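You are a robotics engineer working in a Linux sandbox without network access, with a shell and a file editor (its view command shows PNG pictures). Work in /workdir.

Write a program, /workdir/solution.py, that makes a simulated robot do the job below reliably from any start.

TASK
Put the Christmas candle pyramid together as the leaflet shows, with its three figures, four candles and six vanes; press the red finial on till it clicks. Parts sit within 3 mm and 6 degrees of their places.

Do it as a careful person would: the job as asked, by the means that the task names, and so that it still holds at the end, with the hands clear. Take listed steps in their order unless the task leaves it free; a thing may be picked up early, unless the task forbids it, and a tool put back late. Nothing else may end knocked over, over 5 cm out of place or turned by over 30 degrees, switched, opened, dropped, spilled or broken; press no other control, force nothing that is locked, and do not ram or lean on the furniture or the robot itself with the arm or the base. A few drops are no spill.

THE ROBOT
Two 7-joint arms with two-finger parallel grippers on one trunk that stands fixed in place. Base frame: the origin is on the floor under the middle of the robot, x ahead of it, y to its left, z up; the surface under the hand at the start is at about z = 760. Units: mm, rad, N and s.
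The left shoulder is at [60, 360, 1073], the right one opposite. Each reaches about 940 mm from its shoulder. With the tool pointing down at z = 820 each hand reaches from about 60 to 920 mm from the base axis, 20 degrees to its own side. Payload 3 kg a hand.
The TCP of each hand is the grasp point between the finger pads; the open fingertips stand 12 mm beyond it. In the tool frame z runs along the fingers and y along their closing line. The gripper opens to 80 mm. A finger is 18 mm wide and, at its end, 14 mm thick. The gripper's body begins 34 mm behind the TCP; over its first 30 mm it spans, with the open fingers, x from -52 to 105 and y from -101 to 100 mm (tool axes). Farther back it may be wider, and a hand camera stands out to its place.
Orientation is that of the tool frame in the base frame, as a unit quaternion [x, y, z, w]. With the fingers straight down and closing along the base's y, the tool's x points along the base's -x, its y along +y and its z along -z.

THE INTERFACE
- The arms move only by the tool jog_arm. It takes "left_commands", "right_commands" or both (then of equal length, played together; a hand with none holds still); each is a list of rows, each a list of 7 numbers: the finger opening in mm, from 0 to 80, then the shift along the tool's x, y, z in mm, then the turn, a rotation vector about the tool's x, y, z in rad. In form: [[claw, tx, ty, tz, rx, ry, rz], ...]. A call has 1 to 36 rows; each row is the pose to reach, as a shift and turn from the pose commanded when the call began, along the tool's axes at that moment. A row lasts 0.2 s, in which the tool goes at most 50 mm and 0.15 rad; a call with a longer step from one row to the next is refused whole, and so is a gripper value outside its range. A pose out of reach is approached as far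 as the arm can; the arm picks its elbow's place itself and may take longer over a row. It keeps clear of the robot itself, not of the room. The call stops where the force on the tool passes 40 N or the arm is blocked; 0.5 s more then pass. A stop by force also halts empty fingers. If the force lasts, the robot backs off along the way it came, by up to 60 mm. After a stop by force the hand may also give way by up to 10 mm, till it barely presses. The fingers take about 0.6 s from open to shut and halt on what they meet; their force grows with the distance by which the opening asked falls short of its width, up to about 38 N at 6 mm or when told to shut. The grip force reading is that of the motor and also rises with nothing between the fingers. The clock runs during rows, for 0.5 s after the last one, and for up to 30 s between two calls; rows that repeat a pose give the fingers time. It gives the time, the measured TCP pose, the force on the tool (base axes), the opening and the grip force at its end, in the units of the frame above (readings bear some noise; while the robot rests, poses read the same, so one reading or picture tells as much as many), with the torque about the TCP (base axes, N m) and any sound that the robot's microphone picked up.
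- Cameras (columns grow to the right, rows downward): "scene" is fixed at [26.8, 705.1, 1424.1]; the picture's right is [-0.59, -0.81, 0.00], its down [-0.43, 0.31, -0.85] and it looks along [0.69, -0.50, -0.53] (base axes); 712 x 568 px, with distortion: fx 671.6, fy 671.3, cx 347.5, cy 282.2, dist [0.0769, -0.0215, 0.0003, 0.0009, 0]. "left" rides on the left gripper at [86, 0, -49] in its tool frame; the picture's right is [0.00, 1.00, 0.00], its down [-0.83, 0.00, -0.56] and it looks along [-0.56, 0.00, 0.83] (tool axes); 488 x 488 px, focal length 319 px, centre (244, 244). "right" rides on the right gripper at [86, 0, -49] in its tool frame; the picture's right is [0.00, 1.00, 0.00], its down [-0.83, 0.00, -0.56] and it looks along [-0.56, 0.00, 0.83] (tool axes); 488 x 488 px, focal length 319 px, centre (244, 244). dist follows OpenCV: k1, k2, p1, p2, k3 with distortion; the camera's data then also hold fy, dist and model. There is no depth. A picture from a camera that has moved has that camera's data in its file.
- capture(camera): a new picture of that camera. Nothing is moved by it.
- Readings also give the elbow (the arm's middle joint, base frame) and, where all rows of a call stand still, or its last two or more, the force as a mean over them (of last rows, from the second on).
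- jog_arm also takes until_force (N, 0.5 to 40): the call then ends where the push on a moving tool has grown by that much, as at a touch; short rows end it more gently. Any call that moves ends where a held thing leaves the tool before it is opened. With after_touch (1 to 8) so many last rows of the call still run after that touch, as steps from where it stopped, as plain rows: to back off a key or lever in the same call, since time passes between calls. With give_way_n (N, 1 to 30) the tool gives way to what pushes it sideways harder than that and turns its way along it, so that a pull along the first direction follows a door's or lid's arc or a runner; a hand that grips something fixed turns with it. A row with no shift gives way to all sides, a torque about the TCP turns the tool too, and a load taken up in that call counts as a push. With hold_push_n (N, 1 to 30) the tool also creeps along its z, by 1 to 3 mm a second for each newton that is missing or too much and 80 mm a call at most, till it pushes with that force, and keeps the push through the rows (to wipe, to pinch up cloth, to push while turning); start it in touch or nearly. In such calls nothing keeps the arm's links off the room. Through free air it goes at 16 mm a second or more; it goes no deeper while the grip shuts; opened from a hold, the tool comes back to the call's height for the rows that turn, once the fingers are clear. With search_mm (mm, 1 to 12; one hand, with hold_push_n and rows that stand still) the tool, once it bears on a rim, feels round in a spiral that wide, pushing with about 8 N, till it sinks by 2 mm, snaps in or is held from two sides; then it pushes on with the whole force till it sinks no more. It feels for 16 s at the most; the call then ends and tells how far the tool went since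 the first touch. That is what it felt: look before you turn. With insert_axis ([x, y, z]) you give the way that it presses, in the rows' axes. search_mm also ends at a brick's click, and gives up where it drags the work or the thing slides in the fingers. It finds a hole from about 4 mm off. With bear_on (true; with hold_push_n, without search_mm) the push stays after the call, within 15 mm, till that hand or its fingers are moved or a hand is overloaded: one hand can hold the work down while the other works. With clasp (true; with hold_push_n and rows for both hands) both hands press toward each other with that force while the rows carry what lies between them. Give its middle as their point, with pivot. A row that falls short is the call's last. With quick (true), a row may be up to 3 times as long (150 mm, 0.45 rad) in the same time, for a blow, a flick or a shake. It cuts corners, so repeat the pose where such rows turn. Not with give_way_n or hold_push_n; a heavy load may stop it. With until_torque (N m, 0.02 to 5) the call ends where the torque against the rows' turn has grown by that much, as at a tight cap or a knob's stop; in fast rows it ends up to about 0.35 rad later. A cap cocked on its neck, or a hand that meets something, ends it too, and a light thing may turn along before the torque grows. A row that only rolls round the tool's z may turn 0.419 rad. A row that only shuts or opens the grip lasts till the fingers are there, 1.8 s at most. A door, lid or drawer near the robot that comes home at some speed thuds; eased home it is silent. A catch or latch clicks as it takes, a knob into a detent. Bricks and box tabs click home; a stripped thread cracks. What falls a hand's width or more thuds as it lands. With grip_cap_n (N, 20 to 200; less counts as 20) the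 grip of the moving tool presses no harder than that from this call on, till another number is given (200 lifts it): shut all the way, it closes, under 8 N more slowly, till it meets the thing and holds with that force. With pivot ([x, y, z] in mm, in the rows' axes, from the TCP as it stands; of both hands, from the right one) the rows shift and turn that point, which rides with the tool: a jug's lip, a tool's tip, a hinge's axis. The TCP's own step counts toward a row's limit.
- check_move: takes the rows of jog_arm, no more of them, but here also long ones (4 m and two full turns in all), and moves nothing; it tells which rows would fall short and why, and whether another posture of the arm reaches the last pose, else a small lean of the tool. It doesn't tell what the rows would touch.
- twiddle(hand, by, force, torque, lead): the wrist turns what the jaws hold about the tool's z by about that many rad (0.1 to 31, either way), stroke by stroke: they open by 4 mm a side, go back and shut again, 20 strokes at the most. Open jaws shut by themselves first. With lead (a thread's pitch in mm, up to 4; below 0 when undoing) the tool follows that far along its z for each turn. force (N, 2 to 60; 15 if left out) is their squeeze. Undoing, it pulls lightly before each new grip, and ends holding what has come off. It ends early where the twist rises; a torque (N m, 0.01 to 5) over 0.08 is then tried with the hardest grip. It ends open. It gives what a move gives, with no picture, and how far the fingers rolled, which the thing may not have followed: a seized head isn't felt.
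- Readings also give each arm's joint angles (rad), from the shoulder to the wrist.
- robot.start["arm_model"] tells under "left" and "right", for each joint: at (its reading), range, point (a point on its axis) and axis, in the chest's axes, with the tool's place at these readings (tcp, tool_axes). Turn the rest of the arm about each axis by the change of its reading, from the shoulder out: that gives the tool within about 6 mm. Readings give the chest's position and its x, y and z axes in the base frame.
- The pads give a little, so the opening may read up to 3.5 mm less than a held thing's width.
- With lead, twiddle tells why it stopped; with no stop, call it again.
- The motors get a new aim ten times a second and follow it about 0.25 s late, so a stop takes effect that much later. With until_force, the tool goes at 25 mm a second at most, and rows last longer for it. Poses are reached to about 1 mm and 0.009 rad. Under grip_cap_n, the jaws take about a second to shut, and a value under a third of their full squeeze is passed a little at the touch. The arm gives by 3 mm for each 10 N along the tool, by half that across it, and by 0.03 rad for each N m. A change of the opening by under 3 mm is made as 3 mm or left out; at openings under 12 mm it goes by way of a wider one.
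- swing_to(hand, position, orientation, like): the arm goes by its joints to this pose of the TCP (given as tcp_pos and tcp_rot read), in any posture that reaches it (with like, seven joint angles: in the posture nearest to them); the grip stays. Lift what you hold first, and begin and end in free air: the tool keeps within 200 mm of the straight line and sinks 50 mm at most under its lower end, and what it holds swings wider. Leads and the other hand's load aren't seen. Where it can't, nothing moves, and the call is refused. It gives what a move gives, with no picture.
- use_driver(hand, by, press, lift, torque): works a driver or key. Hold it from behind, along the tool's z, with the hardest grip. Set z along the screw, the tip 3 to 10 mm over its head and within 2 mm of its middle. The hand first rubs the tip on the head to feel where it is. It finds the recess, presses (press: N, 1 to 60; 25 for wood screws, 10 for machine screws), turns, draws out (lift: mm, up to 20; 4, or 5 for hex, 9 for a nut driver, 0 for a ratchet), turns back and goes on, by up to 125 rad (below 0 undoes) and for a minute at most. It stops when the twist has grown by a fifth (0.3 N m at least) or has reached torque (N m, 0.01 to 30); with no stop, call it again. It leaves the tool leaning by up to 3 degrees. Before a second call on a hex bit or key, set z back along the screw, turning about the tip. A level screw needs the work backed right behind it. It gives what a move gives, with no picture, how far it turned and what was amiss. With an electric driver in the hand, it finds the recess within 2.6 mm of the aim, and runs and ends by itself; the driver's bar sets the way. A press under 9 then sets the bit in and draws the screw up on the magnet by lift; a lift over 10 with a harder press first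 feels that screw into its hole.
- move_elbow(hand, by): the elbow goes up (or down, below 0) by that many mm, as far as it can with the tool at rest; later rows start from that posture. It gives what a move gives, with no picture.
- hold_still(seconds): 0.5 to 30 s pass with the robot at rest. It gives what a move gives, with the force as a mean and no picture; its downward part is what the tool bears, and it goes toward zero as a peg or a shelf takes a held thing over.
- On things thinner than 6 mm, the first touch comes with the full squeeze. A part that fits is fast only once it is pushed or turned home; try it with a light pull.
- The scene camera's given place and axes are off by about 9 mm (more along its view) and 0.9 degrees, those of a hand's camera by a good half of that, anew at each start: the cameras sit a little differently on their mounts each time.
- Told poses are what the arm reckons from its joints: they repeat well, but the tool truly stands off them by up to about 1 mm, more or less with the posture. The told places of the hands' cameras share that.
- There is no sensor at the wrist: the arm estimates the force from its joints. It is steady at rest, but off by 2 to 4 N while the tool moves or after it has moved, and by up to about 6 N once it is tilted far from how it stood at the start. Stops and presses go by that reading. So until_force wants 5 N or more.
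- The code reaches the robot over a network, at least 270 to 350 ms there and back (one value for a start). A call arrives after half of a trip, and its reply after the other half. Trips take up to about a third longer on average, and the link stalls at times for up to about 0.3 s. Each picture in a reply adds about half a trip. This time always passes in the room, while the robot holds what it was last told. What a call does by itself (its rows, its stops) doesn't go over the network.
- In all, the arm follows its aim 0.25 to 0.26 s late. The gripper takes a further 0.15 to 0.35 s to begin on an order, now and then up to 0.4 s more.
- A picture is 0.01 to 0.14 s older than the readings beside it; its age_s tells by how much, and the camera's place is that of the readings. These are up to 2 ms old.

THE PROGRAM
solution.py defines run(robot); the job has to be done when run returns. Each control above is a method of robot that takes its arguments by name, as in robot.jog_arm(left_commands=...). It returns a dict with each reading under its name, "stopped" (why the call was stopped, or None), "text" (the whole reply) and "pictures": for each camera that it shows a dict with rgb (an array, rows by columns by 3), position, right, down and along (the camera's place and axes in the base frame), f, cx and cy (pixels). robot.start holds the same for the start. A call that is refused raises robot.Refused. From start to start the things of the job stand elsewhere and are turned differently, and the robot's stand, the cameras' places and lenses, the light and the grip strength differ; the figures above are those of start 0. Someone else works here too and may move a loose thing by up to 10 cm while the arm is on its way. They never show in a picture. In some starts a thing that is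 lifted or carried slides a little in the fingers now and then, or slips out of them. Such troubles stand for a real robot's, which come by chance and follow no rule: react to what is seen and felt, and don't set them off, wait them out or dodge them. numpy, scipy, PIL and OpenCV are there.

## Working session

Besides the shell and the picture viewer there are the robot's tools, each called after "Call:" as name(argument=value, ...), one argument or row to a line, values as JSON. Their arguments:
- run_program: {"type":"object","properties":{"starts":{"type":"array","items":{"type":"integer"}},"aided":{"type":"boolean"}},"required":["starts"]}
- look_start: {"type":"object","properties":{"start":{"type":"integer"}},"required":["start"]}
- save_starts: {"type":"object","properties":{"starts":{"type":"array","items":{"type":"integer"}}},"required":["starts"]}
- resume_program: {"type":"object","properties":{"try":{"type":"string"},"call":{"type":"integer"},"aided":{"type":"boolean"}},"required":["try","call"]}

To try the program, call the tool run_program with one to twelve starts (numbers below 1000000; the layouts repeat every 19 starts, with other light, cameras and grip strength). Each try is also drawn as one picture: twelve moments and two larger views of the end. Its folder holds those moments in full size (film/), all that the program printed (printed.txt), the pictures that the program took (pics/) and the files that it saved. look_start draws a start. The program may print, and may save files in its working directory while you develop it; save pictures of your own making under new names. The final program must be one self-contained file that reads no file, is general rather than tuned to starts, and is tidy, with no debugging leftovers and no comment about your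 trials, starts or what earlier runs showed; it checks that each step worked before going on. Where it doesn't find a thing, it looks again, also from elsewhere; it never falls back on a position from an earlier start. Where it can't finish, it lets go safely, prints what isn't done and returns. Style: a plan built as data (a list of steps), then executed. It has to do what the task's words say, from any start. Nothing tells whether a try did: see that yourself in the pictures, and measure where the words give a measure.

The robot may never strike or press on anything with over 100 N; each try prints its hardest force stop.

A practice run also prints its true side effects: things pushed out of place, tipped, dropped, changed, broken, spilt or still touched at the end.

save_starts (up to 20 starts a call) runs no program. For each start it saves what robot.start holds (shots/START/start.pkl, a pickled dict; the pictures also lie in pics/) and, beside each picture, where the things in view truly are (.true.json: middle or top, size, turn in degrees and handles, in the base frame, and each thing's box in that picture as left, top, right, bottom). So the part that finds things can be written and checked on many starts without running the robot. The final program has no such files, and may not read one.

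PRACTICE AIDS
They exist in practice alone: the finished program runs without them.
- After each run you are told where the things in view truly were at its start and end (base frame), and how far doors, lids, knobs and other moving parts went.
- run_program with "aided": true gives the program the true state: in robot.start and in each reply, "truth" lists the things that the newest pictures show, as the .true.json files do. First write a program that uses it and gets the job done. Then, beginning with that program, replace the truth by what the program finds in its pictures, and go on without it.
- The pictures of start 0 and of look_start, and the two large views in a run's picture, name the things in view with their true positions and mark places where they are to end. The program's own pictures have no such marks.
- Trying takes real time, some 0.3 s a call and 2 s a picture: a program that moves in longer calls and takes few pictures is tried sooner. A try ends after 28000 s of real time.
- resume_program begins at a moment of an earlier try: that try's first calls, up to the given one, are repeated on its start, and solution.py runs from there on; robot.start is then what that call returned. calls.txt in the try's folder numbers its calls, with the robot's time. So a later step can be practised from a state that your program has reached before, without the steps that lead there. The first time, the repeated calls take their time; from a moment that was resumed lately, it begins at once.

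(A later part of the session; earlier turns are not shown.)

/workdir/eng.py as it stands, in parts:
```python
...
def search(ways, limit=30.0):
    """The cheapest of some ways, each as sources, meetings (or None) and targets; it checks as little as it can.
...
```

```bash
cd /workdir; sed -n 443,720p runs/035_start116/log.txt | cut -c1-170 | awk 'NR<62 || NR>135' | head -230
```

```text
 483   962s choose hub cost 1.2 [676.46 -75.06 808.5 ] yaw -90.0 tilt 0.2 inhand  -> l[w20 o36 at [ 0  0 32] lean 0 az 129]
 484   964s     l swing L tcp [649.    3.9 943.2] q [ 0.31  0.62  0.33  1.54 -0.35  1.1  -0.43] d 0.5 err 0.00 late 0.7 w 19.2  
 485   966s     l swing L tcp [ 610.1  121.3 1073.1] q [ 0.42  0.15 -0.02  1.87  0.01  1.12 -0.72] d 0.5 err 0.03 late 0.2 w 19.2  
 486   969s     l swing L tcp [ 770.8  121.3 1032.9] q [ 0.38  0.72 -0.09  1.11  0.06  1.32 -0.83] d 0.8 err 0.05 late 0.2 w 19.2  
 487   973s     r swing  tcp [743.6  17.1 977.3] q [0.26 0.81 0.05 1.59 2.11 1.35 0.61] d 2.1 err 0.01 late -0.1 w 29.7  
 489   973s   track hub  0.83 n2 in hand [-0.1   0.11  0.47  0.28  0.09  0.22] on host [  1.07   0.28 236.04  -0.3    0.39   0.88]
 490   977s     l jog_arm 8 {'until_force': 10} tcp [ 769.8  121.8 1008. ] F [ 2.4 -1.1 -0.4] w 19.2 
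 492   977s   track hub  0.82 n2 in hand [-0.07  0.1   0.43  0.22  0.01  0.21] on host [  1.03  -0.36 212.31   0.14   0.34  -0.07]
 493   980s     l jog_arm 4 {'until_force': 10} tcp [ 770.8  123.3 1007.1] F [ 1.2 -1.3 -1.2] w 19.2 
 495   980s   track hub  0.82 n2 in hand [-0.08  0.1   0.44  0.21 -0.01  0.2 ] on host [ -0.05   0.27 211.6   -0.17  -0.01   0.05]
 496   984s     l jog_arm 16 {'until_force': 7} tcp [ 770.6  123.2 1004.7] F [ 2.  -0.8 -0.4] w 19.2 STOP stopped in row 7 (left hand): the force on the tool changed by a
 498   984s   track hub  0.81 n2 in hand [-0.08  0.09  0.43  0.21 -0.02  0.24] on host [ -0.     0.29 209.24   0.02  -0.07   0.52]
 499   987s     l jog_arm 5 {'until_force': 10} tcp [ 770.1  123.1 1006.3] F [ 1.9 -0.2 -0.2] w 19.2 
 501   987s   track hub  0.82 n2 in hand [-0.1   0.09  0.45  0.22 -0.03  0.26] on host [  0.06  -0.43 211.04   0.17  -0.18   0.07]
 502   991s     l jog_arm 16 {'until_force': 7} tcp [ 771.   123.  1003.5] F [ 2.7 -1.1 -1.4] w 18.9 STOP stopped in row 7 (left hand): the force on the tool changed by a
 504   991s   track hub  0.79 n3 in hand [  1.38   0.09   0.13  -0.1  -10.9    4.06] on host [  4.36   0.93 209.98   6.48  -9.38  -3.26]
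 505   995s     l jog_arm 9 {'until_force': 10} tcp [ 772.5  121.9 1007.7] F [ 1.4 -0.7 -1.6] w 18.9 
 507   995s   track hub  0.79 n2 in hand [  1.35   0.1    0.13  -0.09 -10.87   4.14] on host [ -0.23  -0.77 212.99   0.03  -0.52   0.27]
 508   998s     l jog_arm 4 {'until_force': 10} tcp [ 772.9  121.6 1006.1] F [ 2.4 -1.  -0.6] w 18.9 
 510   998s   track hub  0.79 n2 in hand [  1.34   0.12   0.14  -0.07 -10.86   4.16] on host [ -0.81  -0.27 212.21   0.22  -0.19   0.21]
 511  1001s     l jog_arm 4 {'until_force': 10} tcp [ 772.4  120.7 1006.1] F [ 2.2 -1.6 -1. ] w 18.9 
 513  1001s   track hub  0.8 n2 in hand [  1.31   0.12   0.16  -0.08 -10.81   4.19] on host [  0.09  -0.42 211.95   0.24  -0.11   0.15]
 514  1005s     l jog_arm 16 {'until_force': 7} tcp [ 772.6  120.5 1003.3] F [ 1.8 -1.9 -0.4] w 18.9 STOP stopped in row 7 (left hand): the force on the tool changed by a
 516  1005s   track hub  0.8 n2 in hand [  1.34   0.11   0.15  -0.04 -10.99   4.34] on host [  1.81   1.15 209.58  -0.09   0.1    0.09]
 517  1008s     l jog_arm 4  tcp [ 770.4  120.  1031. ] F [ 1.9 -0.3 -1.1] w 18.9 
 517  1008s PRINT put a hub on the spindle: the hub stopped 37.2 mm short
 517  1008s choose hub cost 1.8 [ 771.88  116.66 1001.02] yaw -99.8 tilt 10.8 inhand  -> l[w20 o36 at [ 1  1 31] lean 10 az 234]
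 518  1009s     l swing L tcp [ 770.7  122.4 1030.9] q [ 0.36  0.69 -0.02  1.17 -0.08  1.26 -1.26] d 0.4 err 0.01 late -0.1 w 18.9  
 519  1011s     l swing L tcp [ 769.9  122.1 1030.6] q [ 0.34  0.67  0.03  1.22 -0.21  1.22 -1.7 ] d 0.4 err 0.02 late -0.0 w 18.9  
 520  1014s     r swing  tcp [702.6  41.3 973.1] q [ 0.2   0.67  0.27  1.84  2.45  1.12 -0.71] d 1.3 err 0.01 late -0.1 w 29.7  
 522  1014s   track hub  0.72 n2 in hand [  1.46   0.03   0.07  -0.18 -10.92   4.42] on host [ -0.58  -2.16 236.22   1.03   0.06 -60.35]
 523  1018s     l jog_arm 8 {'until_force': 10} tcp [ 772.5  120.7 1005.7] F [ 2.4 -1.1 -0.6] w 18.9 
 525  1018s   track hub  0.77 n2 in hand [  1.48   0.     0.06  -0.27 -10.86   4.42] on host [ -0.18   0.31 211.87   0.32   0.22 -60.2 ]
 526  1021s     l jog_arm 16 {'until_force': 7} tcp [ 772.4  120.7 1004. ] F [ 2.5 -0.5 -0.6] w 18.9 STOP stopped in row 6 (left hand): the force on the tool changed by a
 528  1021s   track hub  0.77 n2 in hand [  1.47   0.01   0.07  -0.25 -10.99   4.52] on host [  0.15  -0.73 210.37   0.47   0.03 -60.22]
 529  1025s     l jog_arm 5 {'until_force': 10} tcp [ 772.6  120.8 1005.7] F [ 3.1 -1.4 -0.3] w 18.9 
 531  1025s   track hub  0.76 n2 in hand [  1.48   0.02   0.07  -0.25 -10.97   4.55] on host [ -0.46  -0.79 211.87  -0.42   0.13 -60.2 ]
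 532  1028s     l jog_arm 4 {'until_force': 10} tcp [ 772.5  120.6 1004.8] F [ 3.3 -1.6 -0.4] w 18.9 
 534  1028s   track hub  0.78 n2 in hand [  1.5    0.03   0.07  -0.21 -10.98   4.59] on host [ -0.45  -0.5  211.45  -0.41   0.22 -59.76]
 535  1031s     l jog_arm 4 {'until_force': 10} tcp [ 772.7  121.  1005.2] F [ 1.3 -2.1 -0.5] w 18.9 
 537  1031s   track hub  0.77 n2 in hand [  1.49   0.04   0.07  -0.19 -10.98   4.63] on host [ -0.46  -0.51 211.79   0.15  -0.2  -59.71]
 538  1034s     l jog_arm 4 {'until_force': 10} tcp [ 773.8  120.4 1004.8] F [ 2.2 -2.  -1. ] w 18.9 
 540  1034s   track hub  0.78 n2 in hand [  1.48   0.03   0.07  -0.22 -10.96   4.65] on host [ -0.12   0.46 211.71   0.18  -0.1  -59.99]
 541  1037s     l jog_arm 4 {'until_force': 10} tcp [ 773.3  120.8 1004.9] F [ 1.5 -2.1 -0.9] w 18.9 
 543  1037s   track hub  0.77 n2 in hand [  1.47   0.03   0.07  -0.22 -10.97   4.67] on host [ -0.12  -0.35 211.88   0.22  -0.01 -60.16]
 544  1040s     l jog_arm 16 {'until_force': 7} tcp [ 773.6  120.6 1003.9] F [ 1.7 -1.7 -0.6] w 18.9 STOP stopped in row 5 (left hand): the force on the tool changed by a
 546  1040s   track hub  0.77 n2 in hand [  1.52   0.05   0.07  -0.16 -11.09   4.78] on host [  0.1   -0.62 211.    -0.19  -0.05 -60.09]
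 547  1044s     l jog_arm 5 {'until_force': 10} tcp [ 773.6  119.8 1004.7] F [ 2.1 -0.5 -1.6] w 18.9 
 549  1044s   track hub  0.78 n2 in hand [  1.5    0.03   0.07  -0.19 -11.06   4.79] on host [  0.87  -0.25 211.53   0.33   0.04 -59.96]
 550  1046s     l jog_arm 4 {'until_force': 10} tcp [ 773.7  120.1 1004.3] F [ 1.6 -1.4 -1.3] w 18.9 
 552  1046s   track hub  0.78 n2 in hand [  1.48   0.05   0.08  -0.2  -11.05   4.81] on host [  0.74  -0.09 211.48   0.29   0.1  -59.82]
 553  1050s     l jog_arm 4 {'until_force': 10} tcp [ 773.7  120.3 1004.3] F [ 1.8 -0.8 -0.6] w 18.9 
 555  1050s   track hub  0.77 n2 in hand [  1.5    0.05   0.07  -0.19 -11.07   4.84] on host [  0.7   -0.23 211.34   0.3    0.19 -59.91]
 556  1052s     l jog_arm 4 {'until_force': 10} tcp [ 773.7  120.6 1004.2] F [ 1.3 -1.5 -0.9] w 18.9 
 558  1052s   track hub  0.77 n2 in hand [  1.52   0.04   0.06  -0.19 -11.05   4.88] on host [  0.5   -0.8  211.51   0.39   0.34 -60.22]
 559  1056s     l jog_arm 4 {'until_force': 10} tcp [ 774.6  121.1 1004. ] F [ 1.4 -1.4  0.5] w 18.9 
 561  1056s   track hub  0.77 n2 in hand [  1.53   0.04   0.05  -0.21 -11.06   4.9 ] on host [  1.02  -0.28 211.62   0.33  -0.   -60.52]
 562  1059s     l jog_arm 16 {'until_force': 7} tcp [ 775.2  121.8 1003.9] F [ 1.3 -1.5 -1. ] w 18.9 STOP stopped in row 6 (left hand): the force on the tool changed by a
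 564  1059s   track hub  0.78 n2 in hand [  1.51   0.04   0.07  -0.22 -11.09   4.96] on host [  0.11  -0.4  211.58   0.6    0.01 -60.21]
 565  1062s     l jog_arm 4  tcp [ 769.7  120.6 1028.2] F [ 1.8 -1.9 -1.8] w 18.9 
 565  1062s PRINT put a hub on the spindle: the hub stopped 39.2 mm short
 662  1198s     l swing L tcp [ 780.3  123.6 1025.6] q [ 0.34  0.87 -0.13  0.86  0.24  1.5   0.91] d 0.3 err 0.03 late -0.2 w 18.0  
 663  1200s     l swing L tcp [ 779.9  123.4 1025.7] q [ 0.32  0.83 -0.04  0.92  0.12  1.45  0.59] d 0.3 err 0.00 late 0.0 w 18.0  
 664  1201s     l swing L tcp [ 779.9  120.7 1027.6] q [ 0.32  0.81 -0.01  0.96  0.03  1.41  0.25] d 0.3 err 0.03 late 0.0 w 18.0  
 666  1201s   track hub  0.74 n2 in hand [-0.28 -0.14 -0.25 -0.76  0.24  3.76] on host [ -0.33  -2.11 235.5   -0.2   -0.05  60.13]
 667  1205s     l jog_arm 7 {'until_force': 10} tcp [ 780.7  120.3 1004.7] F [ 1.9 -1.8  0.1] w 18.0 
 669  1205s   track hub  0.72 n2 in hand [-0.3  -0.1  -0.2  -0.77  0.11  4.04] on host [  0.28   0.28 212.31  -0.07  -0.11  59.95]
 670  1208s     l jog_arm 16 {'until_force': 7} tcp [ 780.3  119.7 1003.6] F [ 1.4 -1.3  0.9] w 18.0 STOP stopped in row 5 (left hand): the force on the tool changed by a
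 672  1208s   track hub  0.73 n2 in hand [-0.39 -0.09 -0.23 -0.65  0.7   3.85] on host [  0.16   0.52 211.32  -0.1    0.44  60.27]
 673  1212s     l jog_arm 5 {'until_force': 10} tcp [ 780.6  122.1 1003.8] F [ 1.5 -1.5  0.1] w 18.0 
 675  1212s   track hub  0.74 n2 in hand [-0.37 -0.08 -0.23 -0.62  0.69  4.03] on host [ -1.81   0.13 211.45   0.11  -0.15  59.8 ]
 676  1215s     l jog_arm 4 {'until_force': 10} tcp [ 780.7  120.7 1003.7] F [ 0.7 -1.4  0.4] w 18.0 
 678  1215s   track hub  0.73 n2 in hand [-0.37 -0.09 -0.24 -0.66  0.7   3.85] on host [ -0.47   0.67 211.44   0.07  -0.12  60.05]
 679  1218s     l jog_arm 4 {'until_force': 10} tcp [ 780.4  120.6 1003.7] F [ 1.4 -1.8  1.6] w 18.0 
 681  1218s   track hub  0.73 n2 in hand [-0.37 -0.09 -0.23 -0.66  0.71  3.83] on host [ -0.26  -0.42 211.56   0.21  -0.18  59.95]
 682  1221s     l jog_arm 4 {'until_force': 10} tcp [ 780.8  120.3 1003.7] F [ 1.9 -0.5  2.1] w 18.0 
 684  1221s   track hub  0.73 n2 in hand [-0.38 -0.08 -0.23 -0.62  0.72  3.82] on host [ -0.23   0.3  211.44   0.13  -0.15  60.09]
 685  1224s     l jog_arm 16 {'until_force': 7} tcp [ 781.   120.3 1002.4] F [ 2.3 -0.8  2.2] w 18.0 STOP stopped in row 7 (left hand): the force on the tool changed by a
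 687  1224s   track hub  0.74 n3 in hand [-1.36 -0.01 -0.53  0.24  7.66  3.83] on host [ -0.19  -1.23 210.57  -7.08   2.49  60.08]
 688  1228s     l jog_arm 7 {'until_force': 10} tcp [ 777.9  119.8 1003.3] F [ 2.7 -1.2  1.9] w 18.0 
 690  1228s   track hub  0.77 n2 in hand [-1.41  0.01 -0.5   0.23  7.61  3.64] on host [  0.59  -0.45 211.52   0.45   0.2   60.21]
 691  1231s     l jog_arm 4 {'until_force': 10} tcp [ 778.2  120.7 1003.5] F [ 1.4 -1.2  1.7] w 18.0 
 693  1231s   track hub  0.77 n2 in hand [-1.4  -0.01 -0.52  0.24  7.62  3.59] on host [ -0.52  -1.36 211.53   0.64   0.04  60.49]
 694  1235s     l jog_arm 4 {'until_force': 10} tcp [ 779.2  120.1 1003.6] F [ 1.5 -0.9  3. ] w 18.0 
 696  1235s   track hub  0.77 n2 in hand [-1.41 -0.01 -0.5   0.24  7.6   3.77] on host [  0.32  -0.57 211.43  -0.04   0.29  59.96]
 697  1238s     l jog_arm 4 {'until_force': 10} tcp [ 779.1  120.4 1003.6] F [ 1.5 -0.2  2. ] w 18.0 
 699  1238s   track hub  0.76 n2 in hand [-1.42 -0.01 -0.49  0.24  7.6   3.49] on host [  0.11  -0.56 211.38  -0.07   0.29  60.51]
 700  1241s     l jog_arm 4 {'until_force': 10} tcp [ 779.4  120.1 1003.6] F [ 1.4 -0.7  1.9] w 18.0 
 702  1241s   track hub  0.77 n2 in hand [-1.41 -0.01 -0.51  0.23  7.59  3.49] on host [  0.33  -0.23 211.51  -0.06   0.35  60.33]
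 703  1244s     l jog_arm 16 {'until_force': 7} tcp [ 779.4  120.  1003.6] F [ 2.3 -1.3  1.2] w 18.0 STOP stopped in row 5 (left hand): the force on the tool changed by a
 705  1244s   track hub  0.77 n2 in hand [-1.42 -0.01 -0.5   0.25  7.62  3.38] on host [  0.34  -0.23 211.43   0.1    0.14  60.44]
 706  1247s     l jog_arm 4  tcp [ 779.4  120.  1026.2] F [ 1.  -1.2 -0.8] w 18.0 
 706  1247s PRINT put a hub on the spindle: the hub stopped 39.0 mm short
 706  1247s choose hub cost 5.1 [775.21 119.68 995.88] yaw -37.6 tilt 9.9 inhand  -> l[w19 o35 at [-1 -1 31] lean 7 az 96]
 707  1248s     l swing L tcp [ 780.9  122.5 1025.4] q [ 0.27  0.78  0.07  1.03  0.02  1.34 -0.12] d 0.4 err 0.00 late 0.0 w 18.0  
 708  1250s     l swing L tcp [ 781.1  122.6 1026.2] q [ 0.22  0.75  0.13  1.08 -0.    1.3  -0.47] d 0.3 err 0.01 late -0.1 w 18.0  
 709  1252s     l swing L tcp [ 779.1  121.6 1027.6] q [ 0.17  0.71  0.2   1.16 -0.02  1.23 -0.83] d 0.4 err 0.01 late -0.0 w 18.0  
 710  1256s     r swing  tcp [386.1 -91.3 944.3] q [ 0.45  0.25  0.26  2.08 -0.08  1.53  0.12] d 2.4 err 0.02 late 0.0 w 29.7  
 711  1260s     r swing  tcp [753.   16.1 973.9] q [0.18 0.84 0.15 1.54 2.04 1.29 0.6 ] d 2.1 err 0.04 late 0.0 w 29.7  
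 713  1260s   track hub  0.77 n2 in hand [-1.43  0.04 -0.43  0.32  7.53  3.48] on host [  3.2   -1.01 235.25  -0.15   0.56   0.09]
 714  1264s     l jog_arm 8 {'until_force': 10} tcp [ 780.   124.3 1003.8] F [ 2.6 -1.2  0.6] w 18.0 
 716  1264s   track hub  0.76 n2 in hand [-1.4   0.05 -0.45  0.36  7.54  3.97] on host [  0.4   -0.09 211.57   0.09   0.06  -0.54]
 717  1268s     l jog_arm 16 {'until_force': 7} tcp [ 780.2  124.5 1003.4] F [ 2.2 -0.9  1.1] w 18.0 STOP stopped in row 6 (left hand): the force on the tool changed by a
 719  1268s   track hub  0.75 n2 in hand [-1.38  0.06 -0.46  0.4   7.49  3.95] on host [ -0.16   0.26 211.14   0.35  -0.18  -0.09]
 720  1271s     l jog_arm 5 {'until_force': 10} tcp [ 779.8  124.  1003.6] F [ 2.2 -0.2  0.7] w 18.0 
 722  1271s   track hub  0.75 n2 in hand [-1.39  0.06 -0.46  0.39  7.52  3.9 ] on host [  0.04  -0.39 211.15  -0.08   0.14   0.05]
 723  1274s     l jog_arm 16 {'until_force': 7} tcp [ 780.2  124.  1003.3] F [ 1.7 -1.9  1.4] w 18.0 STOP stopped in row 6 (left hand): the force on the tool changed by a
 725  1274s   track hub  0.75 n2 in hand [-1.4   0.07 -0.45  0.39  7.46  3.61] on host [ -0.13   0.3  211.01  -0.16   0.07   0.43]
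 726  1278s     l jog_arm 5 {'until_force': 10} tcp [ 779.8  123.9 1003.8] F [ 2.1 -1.4  0.8] w 18.0 
 728  1278s   track hub  0.75 n2 in hand [-1.41  0.06 -0.46  0.36  7.47  3.61] on host [  0.06  -0.04 211.48   0.06   0.44   0.13]
 729  1281s     l jog_arm 16 {'until_force': 7} tcp [ 780.3  124.  1003.5] F [ 1.8 -0.2  0.8] w 18.0 STOP stopped in row 6 (left hand): the force on the tool changed by a
 731  1281s   track hub  0.75 n2 in hand [-1.4   0.07 -0.46  0.4   7.45  3.63] on host [ -0.17   0.43 211.04  -0.01   0.43   0.05]
 732  1284s     l jog_arm 4  tcp [ 778.   120.5 1026.9] F [ 0.9  0.1 -0.4] w 18.0 
 732  1284s PRINT put a hub on the spindle: the hub stopped 38.6 mm short
 732  1284s choose hub cost 8.1 [776.96 120.36 996.01] yaw -100.0 tilt 2.7 inhand  -> l[w19 o35 at [-1 -1 31] lean 5 az 165]
 733  1288s     r swing  tcp [ 498.8 -440.8 1080.7] q [-0.14 -0.31 -0.04  2.38 -0.01  1.07 -0.17] d 2.1 err 0.04 late 0.1 w 29.7  
 734  1290s     l swing L tcp [ 777.9  121.9 1027.3] q [ 0.21  0.69  0.14  1.19 -0.01  1.21 -0.49] d 0.3 err 0.03 late -0.0 w 18.0  
 735  1291s     l swing L tcp [ 779.   122.7 1026.8] q [ 0.23  0.69  0.12  1.2  -0.04  1.19 -0.13] d 0.4 err 0.02 late -0.1 w 18.0  
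 736  1293s     l swing L tcp [ 778.1  123.9 1028.5] q [ 0.26  0.67  0.09  1.23 -0.07  1.16  0.24] d 0.4 err 0.01 late -0.0 w 18.0  
 737  1298s     r swing  tcp [724.2  67.  962.7] q [-0.14  0.93  0.77  1.71  2.57  0.94 -0.21] d 2.6 err 0.01 late -0.0 w 29.7  
 739  1298s   track hub  0.73 n2 in hand [-1.39 -0.   -0.5   0.16  7.52  3.53] on host [ -3.81   0.83 235.67  -0.99  -0.26  59.8 ]
 740  1301s     l jog_arm 7 {'until_force': 10} tcp [ 775.8  119.5 1004.3] F [ 2.4 -1.3 -0.4] w 18.0 
 742  1301s   track hub  0.73 n2 in hand [-1.4   0.01 -0.46  0.18  7.53  3.69] on host [  0.52   0.79 211.71   0.09  -0.1   59.75]
 743  1304s     l jog_arm 4 {'until_force': 10} tcp [ 775.1  120.3 1004.1] F [ 1.8 -1.2  0.4] w 18.0 
 745  1304s   track hub  0.74 n2 in hand [-1.39 -0.01 -0.47  0.19  7.54  3.63] on host [  0.12  -0.26 211.49   0.16  -0.09  60.3 ]
 746  1308s     l jog_arm 16 {'until_force': 7} tcp [ 775.7  119.9 1003.7] F [ 2.3 -0.5  1.2] w 18.0 STOP stopped in row 6 (left hand): the force on the tool changed by a
 748  1308s   track hub  0.74 n2 in hand [-1.38 -0.02 -0.48  0.17  7.54  3.45] on host [  0.01   0.52 211.03   0.08  -0.13  60.46]
 749  1311s     l jog_arm 5 {'until_force': 10} tcp [ 775.8  121.5 1003.6] F [ 1.6 -1.   0.7] w 18.0 
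 751  1311s   track hub  0.74 n2 in hand [-1.41  0.   -0.45  0.22  7.51  3.38] on host [ -1.83   1.83 211.22  -0.42   0.26  60.23]
 752  1314s     l jog_arm 4 {'until_force': 10} tcp [ 773.6  120.9 1004.1] F [ 2.6 -1.7 -0.3] w 18.0 
 754  1314s   track hub  0.74 n2 in hand [-1.42  0.   -0.44  0.23  7.53  3.42] on host [ -0.46   2.41 210.86  -1.02   0.92  60.17]
 755  1317s     l jog_arm 5 {'until_force': 10} tcp [ 771.   121.6 1004.3] F [ 2.  -0.8 -0.6] w 18.0 
 757  1317s   track hub  0.75 n2 in hand [-1.38 -0.   -0.48  0.25  7.53  3.5 ] on host [ -0.75   0.33 211.2   -0.57   0.09  59.6 ]
 758  1320s     l jog_arm 4 {'until_force': 10} tcp [ 770.7  121.5 1004.1] F [ 1.1 -0.7  0.3] w 18.0 
 760  1320s   track hub  0.74 n2 in hand [-1.41  0.02 -0.46  0.25  7.52  3.73] on host [ -0.96   0.53 210.67   0.03  -0.14  59.35]
 761  1323s     l jog_arm 4 {'until_force': 10} tcp [ 770.   121.2 1005.3] F [ 0.9 -1.  -0.5] w 18.0 
 763  1323s   track hub  0.74 n2 in hand [-1.39  0.   -0.46  0.24  7.53  3.53] on host [ -0.31  -0.06 211.42  -0.03  -0.16  59.84]
 764  1329s     l jog_arm 16 {'until_force': 7} tcp [770.  120.8 967.7] F [ 2.6 -0.8  5.3] w 18.0 
 766  1329s   track hub  0.69 n12 in hand [-1.37  0.02 -0.46  0.19  7.54  3.51] on host [ -0.21  -1.03 174.11   0.48  -0.5   58.52]
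 767  1334s     l jog_arm 7  tcp [ 766.   122.5 1012.5] F [ 2.  -1.1 -0.2] w 35.1 
 769  1334s   track hub  0.77 n5 [770.61 121.17 936.68] yaw -111.3 tilt 0.2 on host [ -0.25  -0.99 173.57   0.62   0.08 -10.33]
 770  1338s     l swing  tcp [ 754.9  128.7 1035.2] q [ 0.19  0.52  0.17  1.49 -0.11  0.97  0.11] d 0.2 err 0.01 late 1.2 w 35.1  
 772  1343s     l swing  tcp [ 760.   151.9 1030.7] q [-0.04  0.5   0.33  1.6   0.24  0.83 -2.5 ] d 2.6 err 0.00 late 0.5 w 35.1  
 774  1346s     l swing  tcp [ 766.4   83.9 1056.7] q [ 0.32  0.69  0.21  1.13 -0.47  1.3  -2.82] d 0.7 err 0.02 late 0.4 w 35.1  
 775  1346s   track hub  0.69 n3 [770.12 120.88 937.06] yaw -111.2 tilt 0.2 on host [ -0.88  -0.85 173.48   0.64  -0.22 -10.39]
 775  1346s PRINT put a hub on the spindle: the hub sits 1.6 mm and 10 degrees off
 775  1346s choose hub cost 2.6 [770.12 120.88 937.06] yaw -111.2 tilt 0.2 l[w20 o36 at [ 0  0 31] lean 0 az 148]  -> l[w20 o36 at [ 0  0 31] lean 0 az 324]
 776  1348s     r swing  tcp [654.1  66.1 962.7] q [-0.21  0.83  0.82  1.97  2.66  1.07 -0.3 ] d 0.3 err 0.00 late 0.6 w 29.7  
 777  1353s     r swing  tcp [ 499.6 -440.6 1080.7] q [-0.2  -0.31  0.01  2.38  0.01  1.07 -0.18] d 2.7 err 0.01 late 0.1 w 29.7  
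 778  1356s     l swing  tcp [ 769.5  120.5 1014.4] q [ 0.28  0.72  0.07  1.16 -0.05  1.27 -1.33] d 1.5 err 0.01 late -0.1 w 35.1  
 779  1356s   track hub  0.78 n2 [769.61 120.65 937.42] yaw -111.4 tilt 0.1
 780  1359s     l jog_arm 4  tcp [769.9 119.9 991.1] F [2.4 0.4 1.4] w 35.1 
 781  1359s   track hub  0.76 n2 [769.43 120.59 937.4 ] yaw -111.4 tilt 0.1
 782  1361s     l jog_arm 5 {'until_force': 10} tcp [769.9 120.4 969.1] F [2.2 0.4 1. ] w 35.1 
 783  1362s     l jog_arm 1  tcp [769.9 120.6 968.7] F [2.8 0.2 0.7] w 18.0 
 784  1366s     l jog_arm 13  tcp [ 770.9  120.4 1032.8] F [ 2.8 -1.  -0.4] w 18.0 
 785  1366s   track hub  0.7 n13 in hand [ 0.13  0.08  0.39  0.05 -0.12  0.15]
 785  1366s choose hub cost 1.2 [ 770.31  120.85 1001.16] yaw -111.3 tilt 0.2 inhand  -> l[w19 o35 at [ 0  0 32] lean 1 az 321]
 786  1369s     l swing L tcp [ 771.   119.4 1031.3] q [ 0.28  0.73  0.07  1.09 -0.05  1.33 -0.93] d 0.4 err 0.01 late 0.5 w 18.0  
 787  1370s     l swing L tcp [ 771.2  119.3 1031.1] q [ 0.33  0.73  0.01  1.09 -0.01  1.33 -0.53] d 0.4 err 0.03 late 0.0 w 18.0  
 788  1372s     l swing L tcp [ 771.7  119.9 1030.2] q [ 0.32  0.73  0.01  1.09 -0.01  1.33 -0.12] d 0.4 err 0.01 late -0.1 w 18.0  
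 789  1376s     r swing  tcp [ 629.7 -338.4 1028. ] q [ 0.14  0.15  0.18  2.18 -1.33  1.22 -0.28] d 1.3 err 0.07 late 0.1 w 29.7  
 790  1378s     r swing  tcp [625.7  98.  964.4] q [ 0.62  0.61  0.2   1.99 -2.65  1.35 -0.37] d 1.3 err 0.03 late -0.1 w 29.7  
 791  1380s     r swing  tcp [695.5  97.9 964. ] q [ 0.58  0.73  0.15  1.77 -2.72  1.23 -0.36] d 0.2 err 0.03 late -0.0 w 29.7  
 793  1380s   track hub  0.81 n2 in hand [-0.11  0.06  0.55 -0.01 -0.06  0.08] on host [  0.87  -0.61 235.85   0.66   0.29  58.  ]
 794  1384s     l jog_arm 8 {'until_force': 10} tcp [ 772.7  120.6 1006.4] F [2.4 0.  0.1] w 18.0 
 796  1384s   track hub  0.82 n2 in hand [-0.08  0.06  0.53 -0.01 -0.06  0.05] on host [ -0.16   0.54 211.98   0.22  -0.01  60.36]
 797  1387s     l jog_arm 4 {'until_force': 10} tcp [ 772.2  121.2 1005.8] F [ 2.3 -1.5 -0.5] w 18.0 
 799  1387s   track hub  0.82 n2 in hand [-0.08  0.06  0.54  0.01 -0.05  0.07] on host [ -0.2   -0.57 211.51  -0.11  -0.22  60.99]
 800  1390s     l jog_arm 4 {'until_force': 10} tcp [ 772.9  121.3 1005.9] F [ 2.2 -0.8  0.3] w 18.0 
 802  1390s   track hub  0.82 n2 in hand [-0.09  0.07  0.53  0.04 -0.03  0.1 ] on host [ -0.16   0.23 211.65  -0.17  -0.21  60.63]
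 803  1393s     l jog_arm 16 {'until_force': 7} tcp [ 772.7  121.5 1004.7] F [ 2.  -0.8  1. ] w 18.0 STOP stopped in row 6 (left hand): the force on the tool changed by a
 805  1393s   track hub  0.82 n2 in hand [-0.09  0.06  0.54  0.02 -0.03  0.09] on host [ -0.63   0.21 210.52  -0.23  -0.27  58.8 ]
 806  1396s     l jog_arm 5 {'until_force': 10} tcp [ 772.   119.7 1004.8] F [2.3 0.2 0. ] w 18.0 
 808  1396s   track hub  0.81 n2 in hand [-0.1   0.06  0.54  0.   -0.02  0.08] on host [  0.77  -0.28 210.8    0.32   0.46  59.93]
 809  1399s     l jog_arm 4 {'until_force': 10} tcp [ 772.   119.4 1005.4] F [ 2.2 -0.4 -0.2] w 18.0 
 811  1399s   track hub  0.8 n2 in hand [-0.08  0.06  0.53  0.01 -0.02  0.08] on host [  1.23  -0.78 211.44  -0.06   0.17  60.12]
 812  1402s     l jog_arm 4 {'until_force': 10} tcp [ 772.4  120.7 1005.1] F [ 2.4 -0.9  0.5] w 18.0 
 814  1402s   track hub  0.81 n2 in hand [-0.08  0.06  0.53  0.02 -0.02  0.09] on host [  0.08  -0.18 211.29  -0.08   0.2   60.45]
 815  1408s     l jog_arm 16 {'until_force': 7} tcp [772.4 120.1 968.7] F [3.1 0.  5.6] w 18.0 
 817  1408s   track hub  0.77 n2 in hand [0.   0.05 0.46 0.   0.02 0.09] on host [ -0.1   -0.46 174.75  -0.    -0.25  60.98]
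 818  1414s     l jog_arm 18 {'until_force': 10} tcp [ 773.3  118.5 1005.5] F [2.4 0.1 0. ] w 18.0 
 820  1414s   track hub  0.79 n2 in hand [-0.08  0.06  0.52  0.01  0.    0.1 ] on host [  1.66   1.14 211.3    0.03   0.6   58.58]
 821  1417s     l jog_arm 4 {'until_force': 10} tcp [ 771.8  120.  1005.4] F [ 2.2 -0.2  0.1] w 18.0 
 823  1417s   track hub  0.81 n2 in hand [-0.08  0.06  0.53 -0.01 -0.04  0.06] on host [  0.68  -0.11 211.46   0.33   0.21  60.55]
 824  1420s     l jog_arm 4 {'until_force': 10} tcp [ 772.1  120.8 1005.7] F [ 2.  -0.1  0.3] w 18.0 
 826  1420s   track hub  0.81 n2 in hand [-0.1   0.07  0.53  0.   -0.03  0.06] on host [ -0.08   0.08 211.57   0.33   0.21  60.63]
 827  1425s     l jog_arm 16 {'until_force': 7} tcp [771.4 120.  968.8] F [ 1.9 -1.   5.4] w 18.0 
 829  1425s   track hub  0.76 n2 in hand [-0.01  0.07  0.48  0.02  0.01  0.1 ] on host [  0.12  -0.04 174.61  -0.22  -0.39  59.9 ]
 830  1430s     l jog_arm 9  tcp [ 772.   118.9 1016.5] F [ 2.9 -0.6 -0.2] w 35.1 
 832  1430s   track hub  0.8 n2 [770.35 120.02 937.53] yaw -100.8 tilt 0.0 on host [  0.26  -0.73 174.02   0.46  -0.24  -0.78]
 832  1430s CHECKPOINT 14 call 832 real 2627
 832  1430s choose vane cost 6.2 [ 773.13 -158.96  784.94] yaw 0.0 tilt 2.4 r[w12 o28 at [ 3  0 15] lean 38 az 180]  -> r[w12 o28 at [ 3  0 15] lean 40 az 199]
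 833  1434s     r swing  tcp [662.4 -80.  855.3] q [ 0.36  0.58  0.18  2.02 -2.14  0.8  -0.84] d 0.6 err 0.01 late 1.2 w 29.7  
 834  1436s     r swing  tcp [ 738.8 -158.2  847.8] q [ 0.08  0.69  0.14  1.78 -1.52  0.2  -1.52] d 0.7 err 0.01 late 0.1 w 29.7  
 835  1436s   track vane  0.71 n2 [ 772.96 -158.81  785.88] yaw 0.2 tilt 2.7
 836  1439s     r jog_arm 6  tcp [ 763.1 -158.3  818.1] F [-1.8  1.3  1.4] w 29.7 
 837  1439s   track vane  0.75 n2 [ 773.01 -158.61  786.26] yaw 0.0 tilt 3.3
 838  1442s     r jog_arm 5 {'until_force': 10} tcp [ 776.4 -158.4  801.7] F [-1.  -0.1  3.3] w 29.7 
 839  1443s     r jog_arm 1  tcp [ 776.4 -158.4  801.8] F [-1.1 -0.4  3.2] w 11.7 
 840  1446s     r jog_arm 8  tcp [ 776.3 -159.2  853.2] F [-1.3  1.5 -0.4] w 11.7 
 841  1446s   track vane  0.79 n2 in hand [-0.66 -0.07  0.44 -0.35 -0.69  0.05]
 841  1446s choose vane cost 2.5 [ 773.2  -159.03  837.  ] yaw -0.3 tilt 3.0 inhand  -> r[w13 o29 at [ 3  0 15] lean 41 az 200]
 842  1450s     l swing  tcp [ 500.1  440.  1080. ] q [-0.16 -0.31 -0.02  2.38 -0.01  1.07 -0.17] d 1.3 err 0.02 late 0.9 w 35.1  
```

View /workdir/runs/035_start116/step13.png

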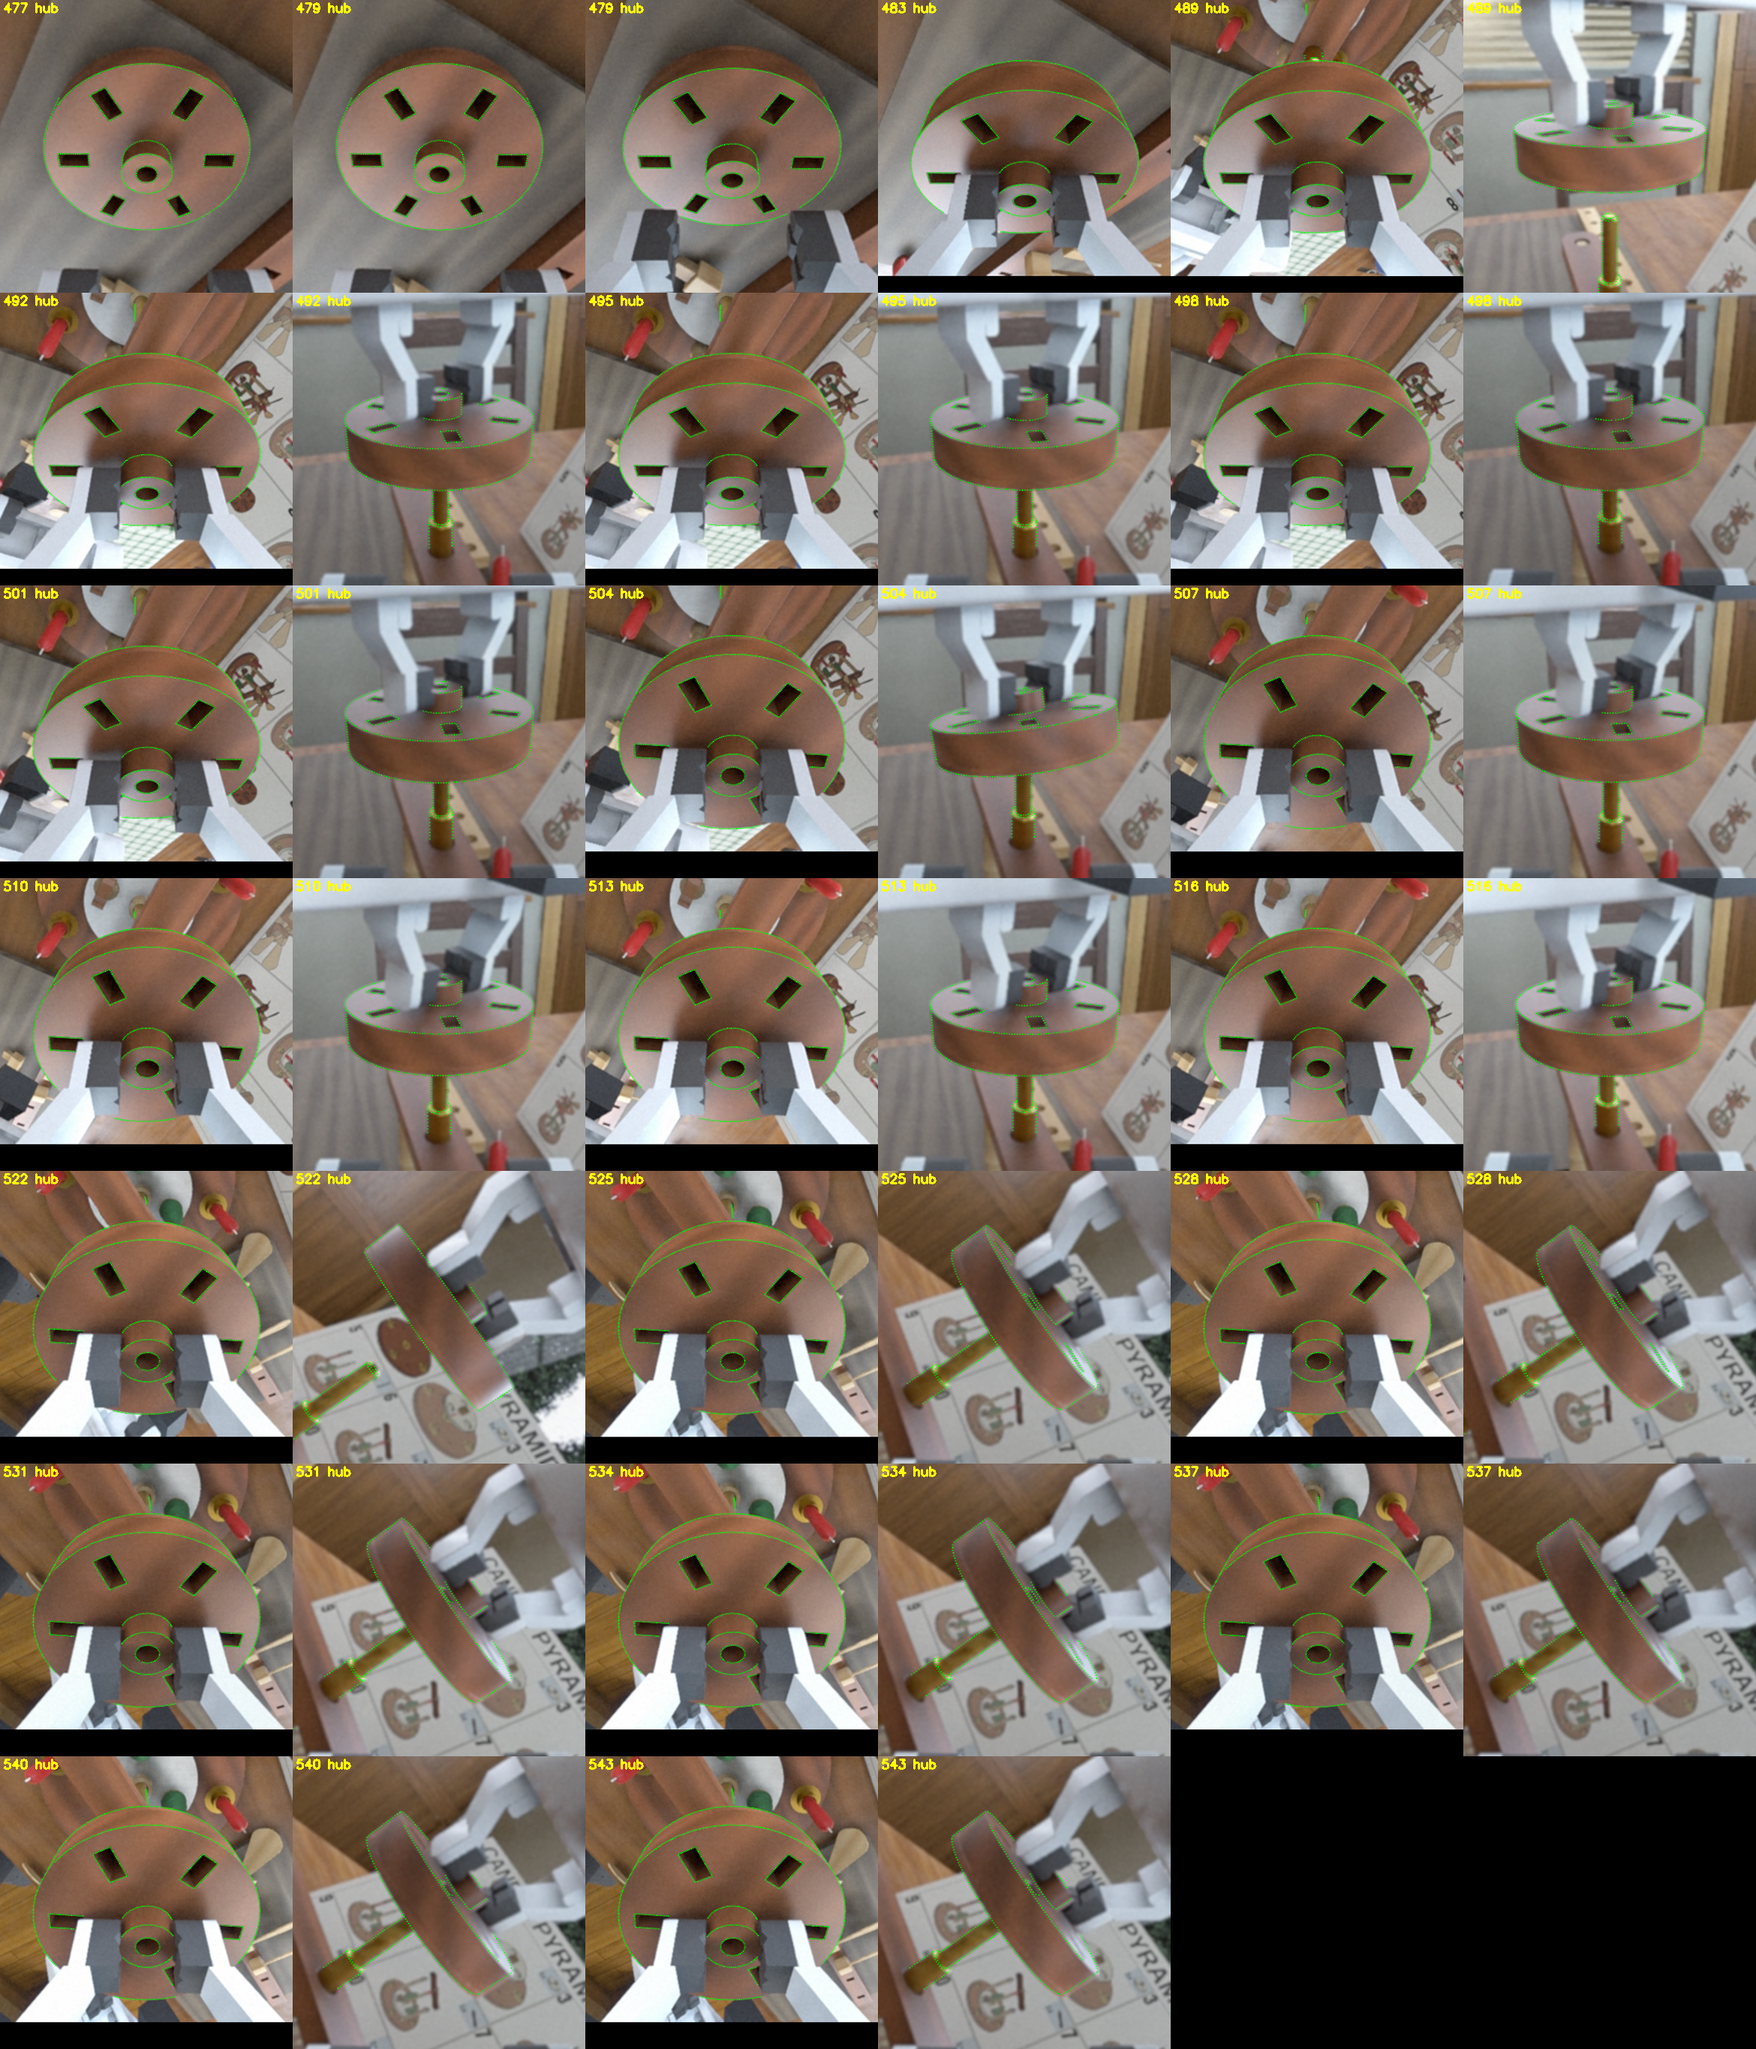

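```bash
cd /workdir; cat src/b_fit.py; cat > tmp/tries.py <<'E'
import re,glob,collections
C=collections.defaultdict(list)
for f in sorted(glob.glob('runs/03[45]_start*/log.txt')):
    kind=None; n=0; lines=0
    for l in open(f):
        m=re.search(r'track (\w+) .* on host',l)
        if m and 'in hand' in l: kind=m[1]; lines+=1
        elif m and kind==m[1]:
            C[kind].append((n,lines,f[5:-8])); n=0; kind=None; lines=0
        if "{'until_force': 7}" in l: n+=1
for k,v in C.items():
    print(k,len(v),'pushes',sorted(collections.Counter(x[0] for x in v).items()),'mean measures %.1f'%(sum(x[1] for x in v)/len(v)),[x for x in v if x[0]>(3 if k=='beam' else 2)])
E
python3 tmp/tries.py
```

```text
# ---------------------------------------------------------------- matching shapes with pictures

class Guess:
    """A pose that pictures may correct: how far off it may be, along and about its own axes (mm, degrees)."""

    def __init__(self, pose, spread=None):
        self.pose = pose.copy()
        self.trust(spread)

    def trust(self, spread):
        self.prior = self.pose.copy()
        self.spread = None
        if spread is not None:
            spread = np.repeat(spread, 6 // len(spread)).astype(float)
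            self.spread = np.r_[spread[:3], np.radians(spread[3:])]
        return self


def chained(chain):
    pose = np.eye(4)
    for guess in chain:
        pose = pose @ guess.pose
    return pose


class Picture:
    """A hand camera's picture; chain leads from the base frame to the camera.

    hands and covers are what may be in its way, each as a shape and its chain; cast is its colour cast."""

    def __init__(self, data, chain, hands=(), covers=(), cast=(0, 0, 0)):
        self.rgb = cv2.GaussianBlur(np.asarray(data['rgb'], np.float32), (0, 0), 0.6)
        self.focal, self.centre = data['f'], np.array([data['cx'], data['cy']]) - 0.5
        self.size = np.array(self.rgb.shape[1::-1])
        self.chain, self.hands, self.covers, self.cast = list(chain), list(hands), list(covers), cast

    @property
    def pose(self):
        return chained(self.chain)

    def pixels(self, seen):
        """Where points, given in the camera's frame, show."""
        return self.centre + self.focal * seen[..., :2] / np.maximum(seen[..., 2:], 1)

    def project(self, points):
        return self.pixels(apply(inv(self.pose), points))

    def on_level(self, pixels, z):
        pixels, pose = np.atleast_2d(pixels), self.pose
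        rays = np.c_[(pixels - self.centre) / self.focal, np.ones(len(pixels))] @ pose[:3, :3].T
        return pose[:3, 3] + rays * (z - pose[2, 3]) / np.minimum(rays[:, 2:], -1e-3)

    def inside(self, pixels, margin=3):
        return ((pixels > margin) & (pixels < self.size - 1 - margin)).all(-1)

    def shows(self, point, within=np.inf):
        seen = apply(inv(self.pose), point)
        return 20 < seen[2] < within and self.inside(self.pixels(seen), 30)

    def sample(self, pixels, layer=None):
        pixels = np.asarray(pixels, np.float32)
        return cv2.remap(self.rgb if layer is None else layer, pixels[..., 0], pixels[..., 1], cv2.INTER_LINEAR,
                         borderMode=cv2.BORDER_REPLICATE)

    def covered(self, points, but=None):
        hidden, eye = np.zeros(len(points), bool), self.pose[:3, 3]
        for shape, chain in self.hands + self.covers:
            if chain[-1] is not but:
                back = inv(chained(chain))
                hidden |= shape.hides(apply(back, eye), apply(back, points), 0.7)
        return hidden


def visible_edges(picture, shape, chain, most=400):
    """Points along the edges that show: in the shape's frame, as pixels, and the edges' normals in the picture."""
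    placed = chained(chain)
    view = inv(picture.pose) @ placed
    eye, e = inv(view)[:3, 3], shape.edges
    sight = unit(eye - (e[:, :3] + e[:, 3:6]) / 2)
    facing_a, facing_b = (sight * e[:, 6:9]).sum(1), (sight * e[:, 9:12]).sum(1)
    e = e[((facing_a > 0) != (facing_b > 0)) | ((e[:, 12] > 0) & (np.minimum(facing_a, facing_b) > 0.1))]
    start, end = apply(view, e[:, :3]), apply(view, e[:, 3:6])
    run = picture.pixels(end) - picture.pixels(start)
    lengths = np.minimum(np.linalg.norm(run, axis=1), 600) * (np.minimum(start[:, 2], end[:, 2]) > 20)
    total = np.cumsum(np.r_[0, lengths])
    marks = np.arange(0.5, total[-1], max(2.0, total[-1] / most))
    which = np.searchsorted(total, marks, side='right') - 1
    points = e[which, :3] + ((marks - total[which]) / lengths[which])[:, None] * (e[which, 3:6] - e[which, :3])
    pixels = picture.pixels(apply(view, points))
    normals = unit(run[which] @ [[0, 1.0], [-1.0, 0]])
    shows = picture.inside(pixels)
    if shape.solids:
        shows[shows] = ~shape.hides(eye, points[shows], -0.15)
    shows[shows] = ~picture.covered(apply(placed, points[shows]), chain[-1])
    return points[shows], pixels[shows], normals[shows]


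def edge_offsets(picture, pixels, normals, reach):
    """How far along each normal the likeliest edge lies, and how clear it is (0 to 1)."""
    steps = np.arange(-np.ceil(reach) - 1.5, np.ceil(reach) + 1.6, 0.5)
    lines = pixels[:, None] + steps[:, None] * normals[:, None]
    along = (normals @ [[0, 1.0], [-1.0, 0]])[:, None]
    colours = (picture.sample(lines - along) + picture.sample(lines) + picture.sample(lines + along)) / 3
    slope = np.linalg.norm(colours[:, 2:] - colours[:, :-2], axis=2)
    before, here, after = slope[:, :-2], slope[:, 1:-1], slope[:, 2:]
    offsets = steps[2:-2] + 0.25 * (before - after) / np.minimum(before - 2 * here + after, -1e-6)
    contrast = here / (60 + colours[:, 2:-2].mean(2))
    clear = np.where((here > before) & (here >= after), contrast ** 2 / (contrast ** 2 + 0.06 ** 2), 0)
    best = np.argmax(np.minimum(contrast, 0.5) ** 0.3 * clear * np.exp(-(steps[2:-2] / reach) ** 2), axis=1)
    rows = np.arange(len(pixels))
    return np.clip(offsets[rows, best], -reach - 1, reach + 1), clear[rows, best]


def rates(picture, chain, points, normals, columns):
    """How the edge points move along their normals with each guess that is free."""
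    camera, world = picture.pose, apply(chained(chain), points)
    seen = apply(inv(camera), world)
    pull = np.c_[normals, -(normals * seen[:, :2]).sum(1) / seen[:, 2]] * picture.focal / seen[:, 2:]
    pull = pull @ camera[:3, :3].T
    table = np.zeros((len(points), 6 * len(columns)))
    for sign, links in ((1, chain), (-1, picture.chain)):
        pose = np.eye(4)
        for guess in links:
            pose = pose @ guess.pose
            if guess in columns:
                local = pull @ pose[:3, :3]
                table[:, columns[guess]:columns[guess] + 6] += sign * np.c_[
                    local, np.cross(apply(inv(pose), world), local)]
    return table


def fit(sightings, reaches=(4, 3, 2, 1.5, 1.5), most=400):
    """Corrects all free guesses till the shapes' edges lie on those in the pictures.

    A sighting is (picture, shape, chain). Gives the share of each one's edges that match, and their counts."""
    free = list({guess: 0 for picture, _, chain in sightings for guess in picture.chain + list(chain)
                 if guess.spread is not None})
    columns = {guess: 6 * k for k, guess in enumerate(free)}
    stiffness = np.concatenate([guess.spread for guess in free] + [[]]) ** -2.0
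    shares, counts = np.zeros(len(sightings)), np.zeros(len(sightings))
    for reach in reaches:
        tables, offsets, clears, owners = [], [], [], []
        for k, (picture, shape, chain) in enumerate(sightings):
            points, pixels, normals = visible_edges(picture, shape, chain, most)
            counts[k] = len(points)
            if len(points):
                offset, clear = edge_offsets(picture, pixels, normals, reach)
                tables.append(rates(picture, chain, points, normals, columns))
                offsets.append(offset), clears.append(clear), owners.append(np.full(len(points), k))
        if not tables:
            break
        table, offset, clear, owner = map(np.concatenate, (tables, offsets, clears, owners))
        strayed = np.concatenate([to_vector(inv(guess.prior) @ guess.pose) for guess in free] + [[]])
        step, miss = np.zeros(len(strayed)), offset
        for width in (reach, reach / 2, reach / 3, reach / 4) if free else ():
            weight = 2.0 * clear / (1 + (miss / width) ** 2) ** 2 / max(1.0, reach / 2) ** 2
            step = np.linalg.solve(table.T @ (table * weight[:, None]) + np.diag(stiffness),
                                   table.T @ (weight * offset) - stiffness * strayed)
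            miss = offset - table @ step
        for guess, column in columns.items():
            guess.pose = guess.pose @ from_vector(step[column:column + 6])
        shares = np.bincount(owner, clear * np.exp(-(miss / 0.9) ** 2), len(sightings)) / np.maximum(counts, 1)
    return shares, counts


turntable 23 pushes [(1, 23)] mean measures 3.7 []
spindle 23 pushes [(1, 23)] mean measures 3.5 []
spruce 46 pushes [(1, 46)] mean measures 5.2 []
bear 22 pushes [(1, 22)] mean measures 5.3 []
pillar 44 pushes [(1, 44)] mean measures 4.0 []
beam 22 pushes [(2, 20), (6, 2)] mean measures 9.5 [(6, 31, '035_start114'), (6, 23, '035_start96')]
candle 88 pushes [(1, 86), (2, 2)] mean measures 3.9 []
hub 22 pushes [(1, 19), (3, 1), (4, 1), (20, 1)] mean measures 9.2 [(4, 14, '035_start114'), (20, 83, '035_start116'), (3, 13, '035_start116')]
vane 126 pushes [(1, 121), (2, 3), (3, 1), (4, 1)] mean measures 4.4 [(4, 21, '035_start98'), (3, 12, '035_start99')]
finial 19 pushes [(1, 19)] mean measures 5.1 []
```

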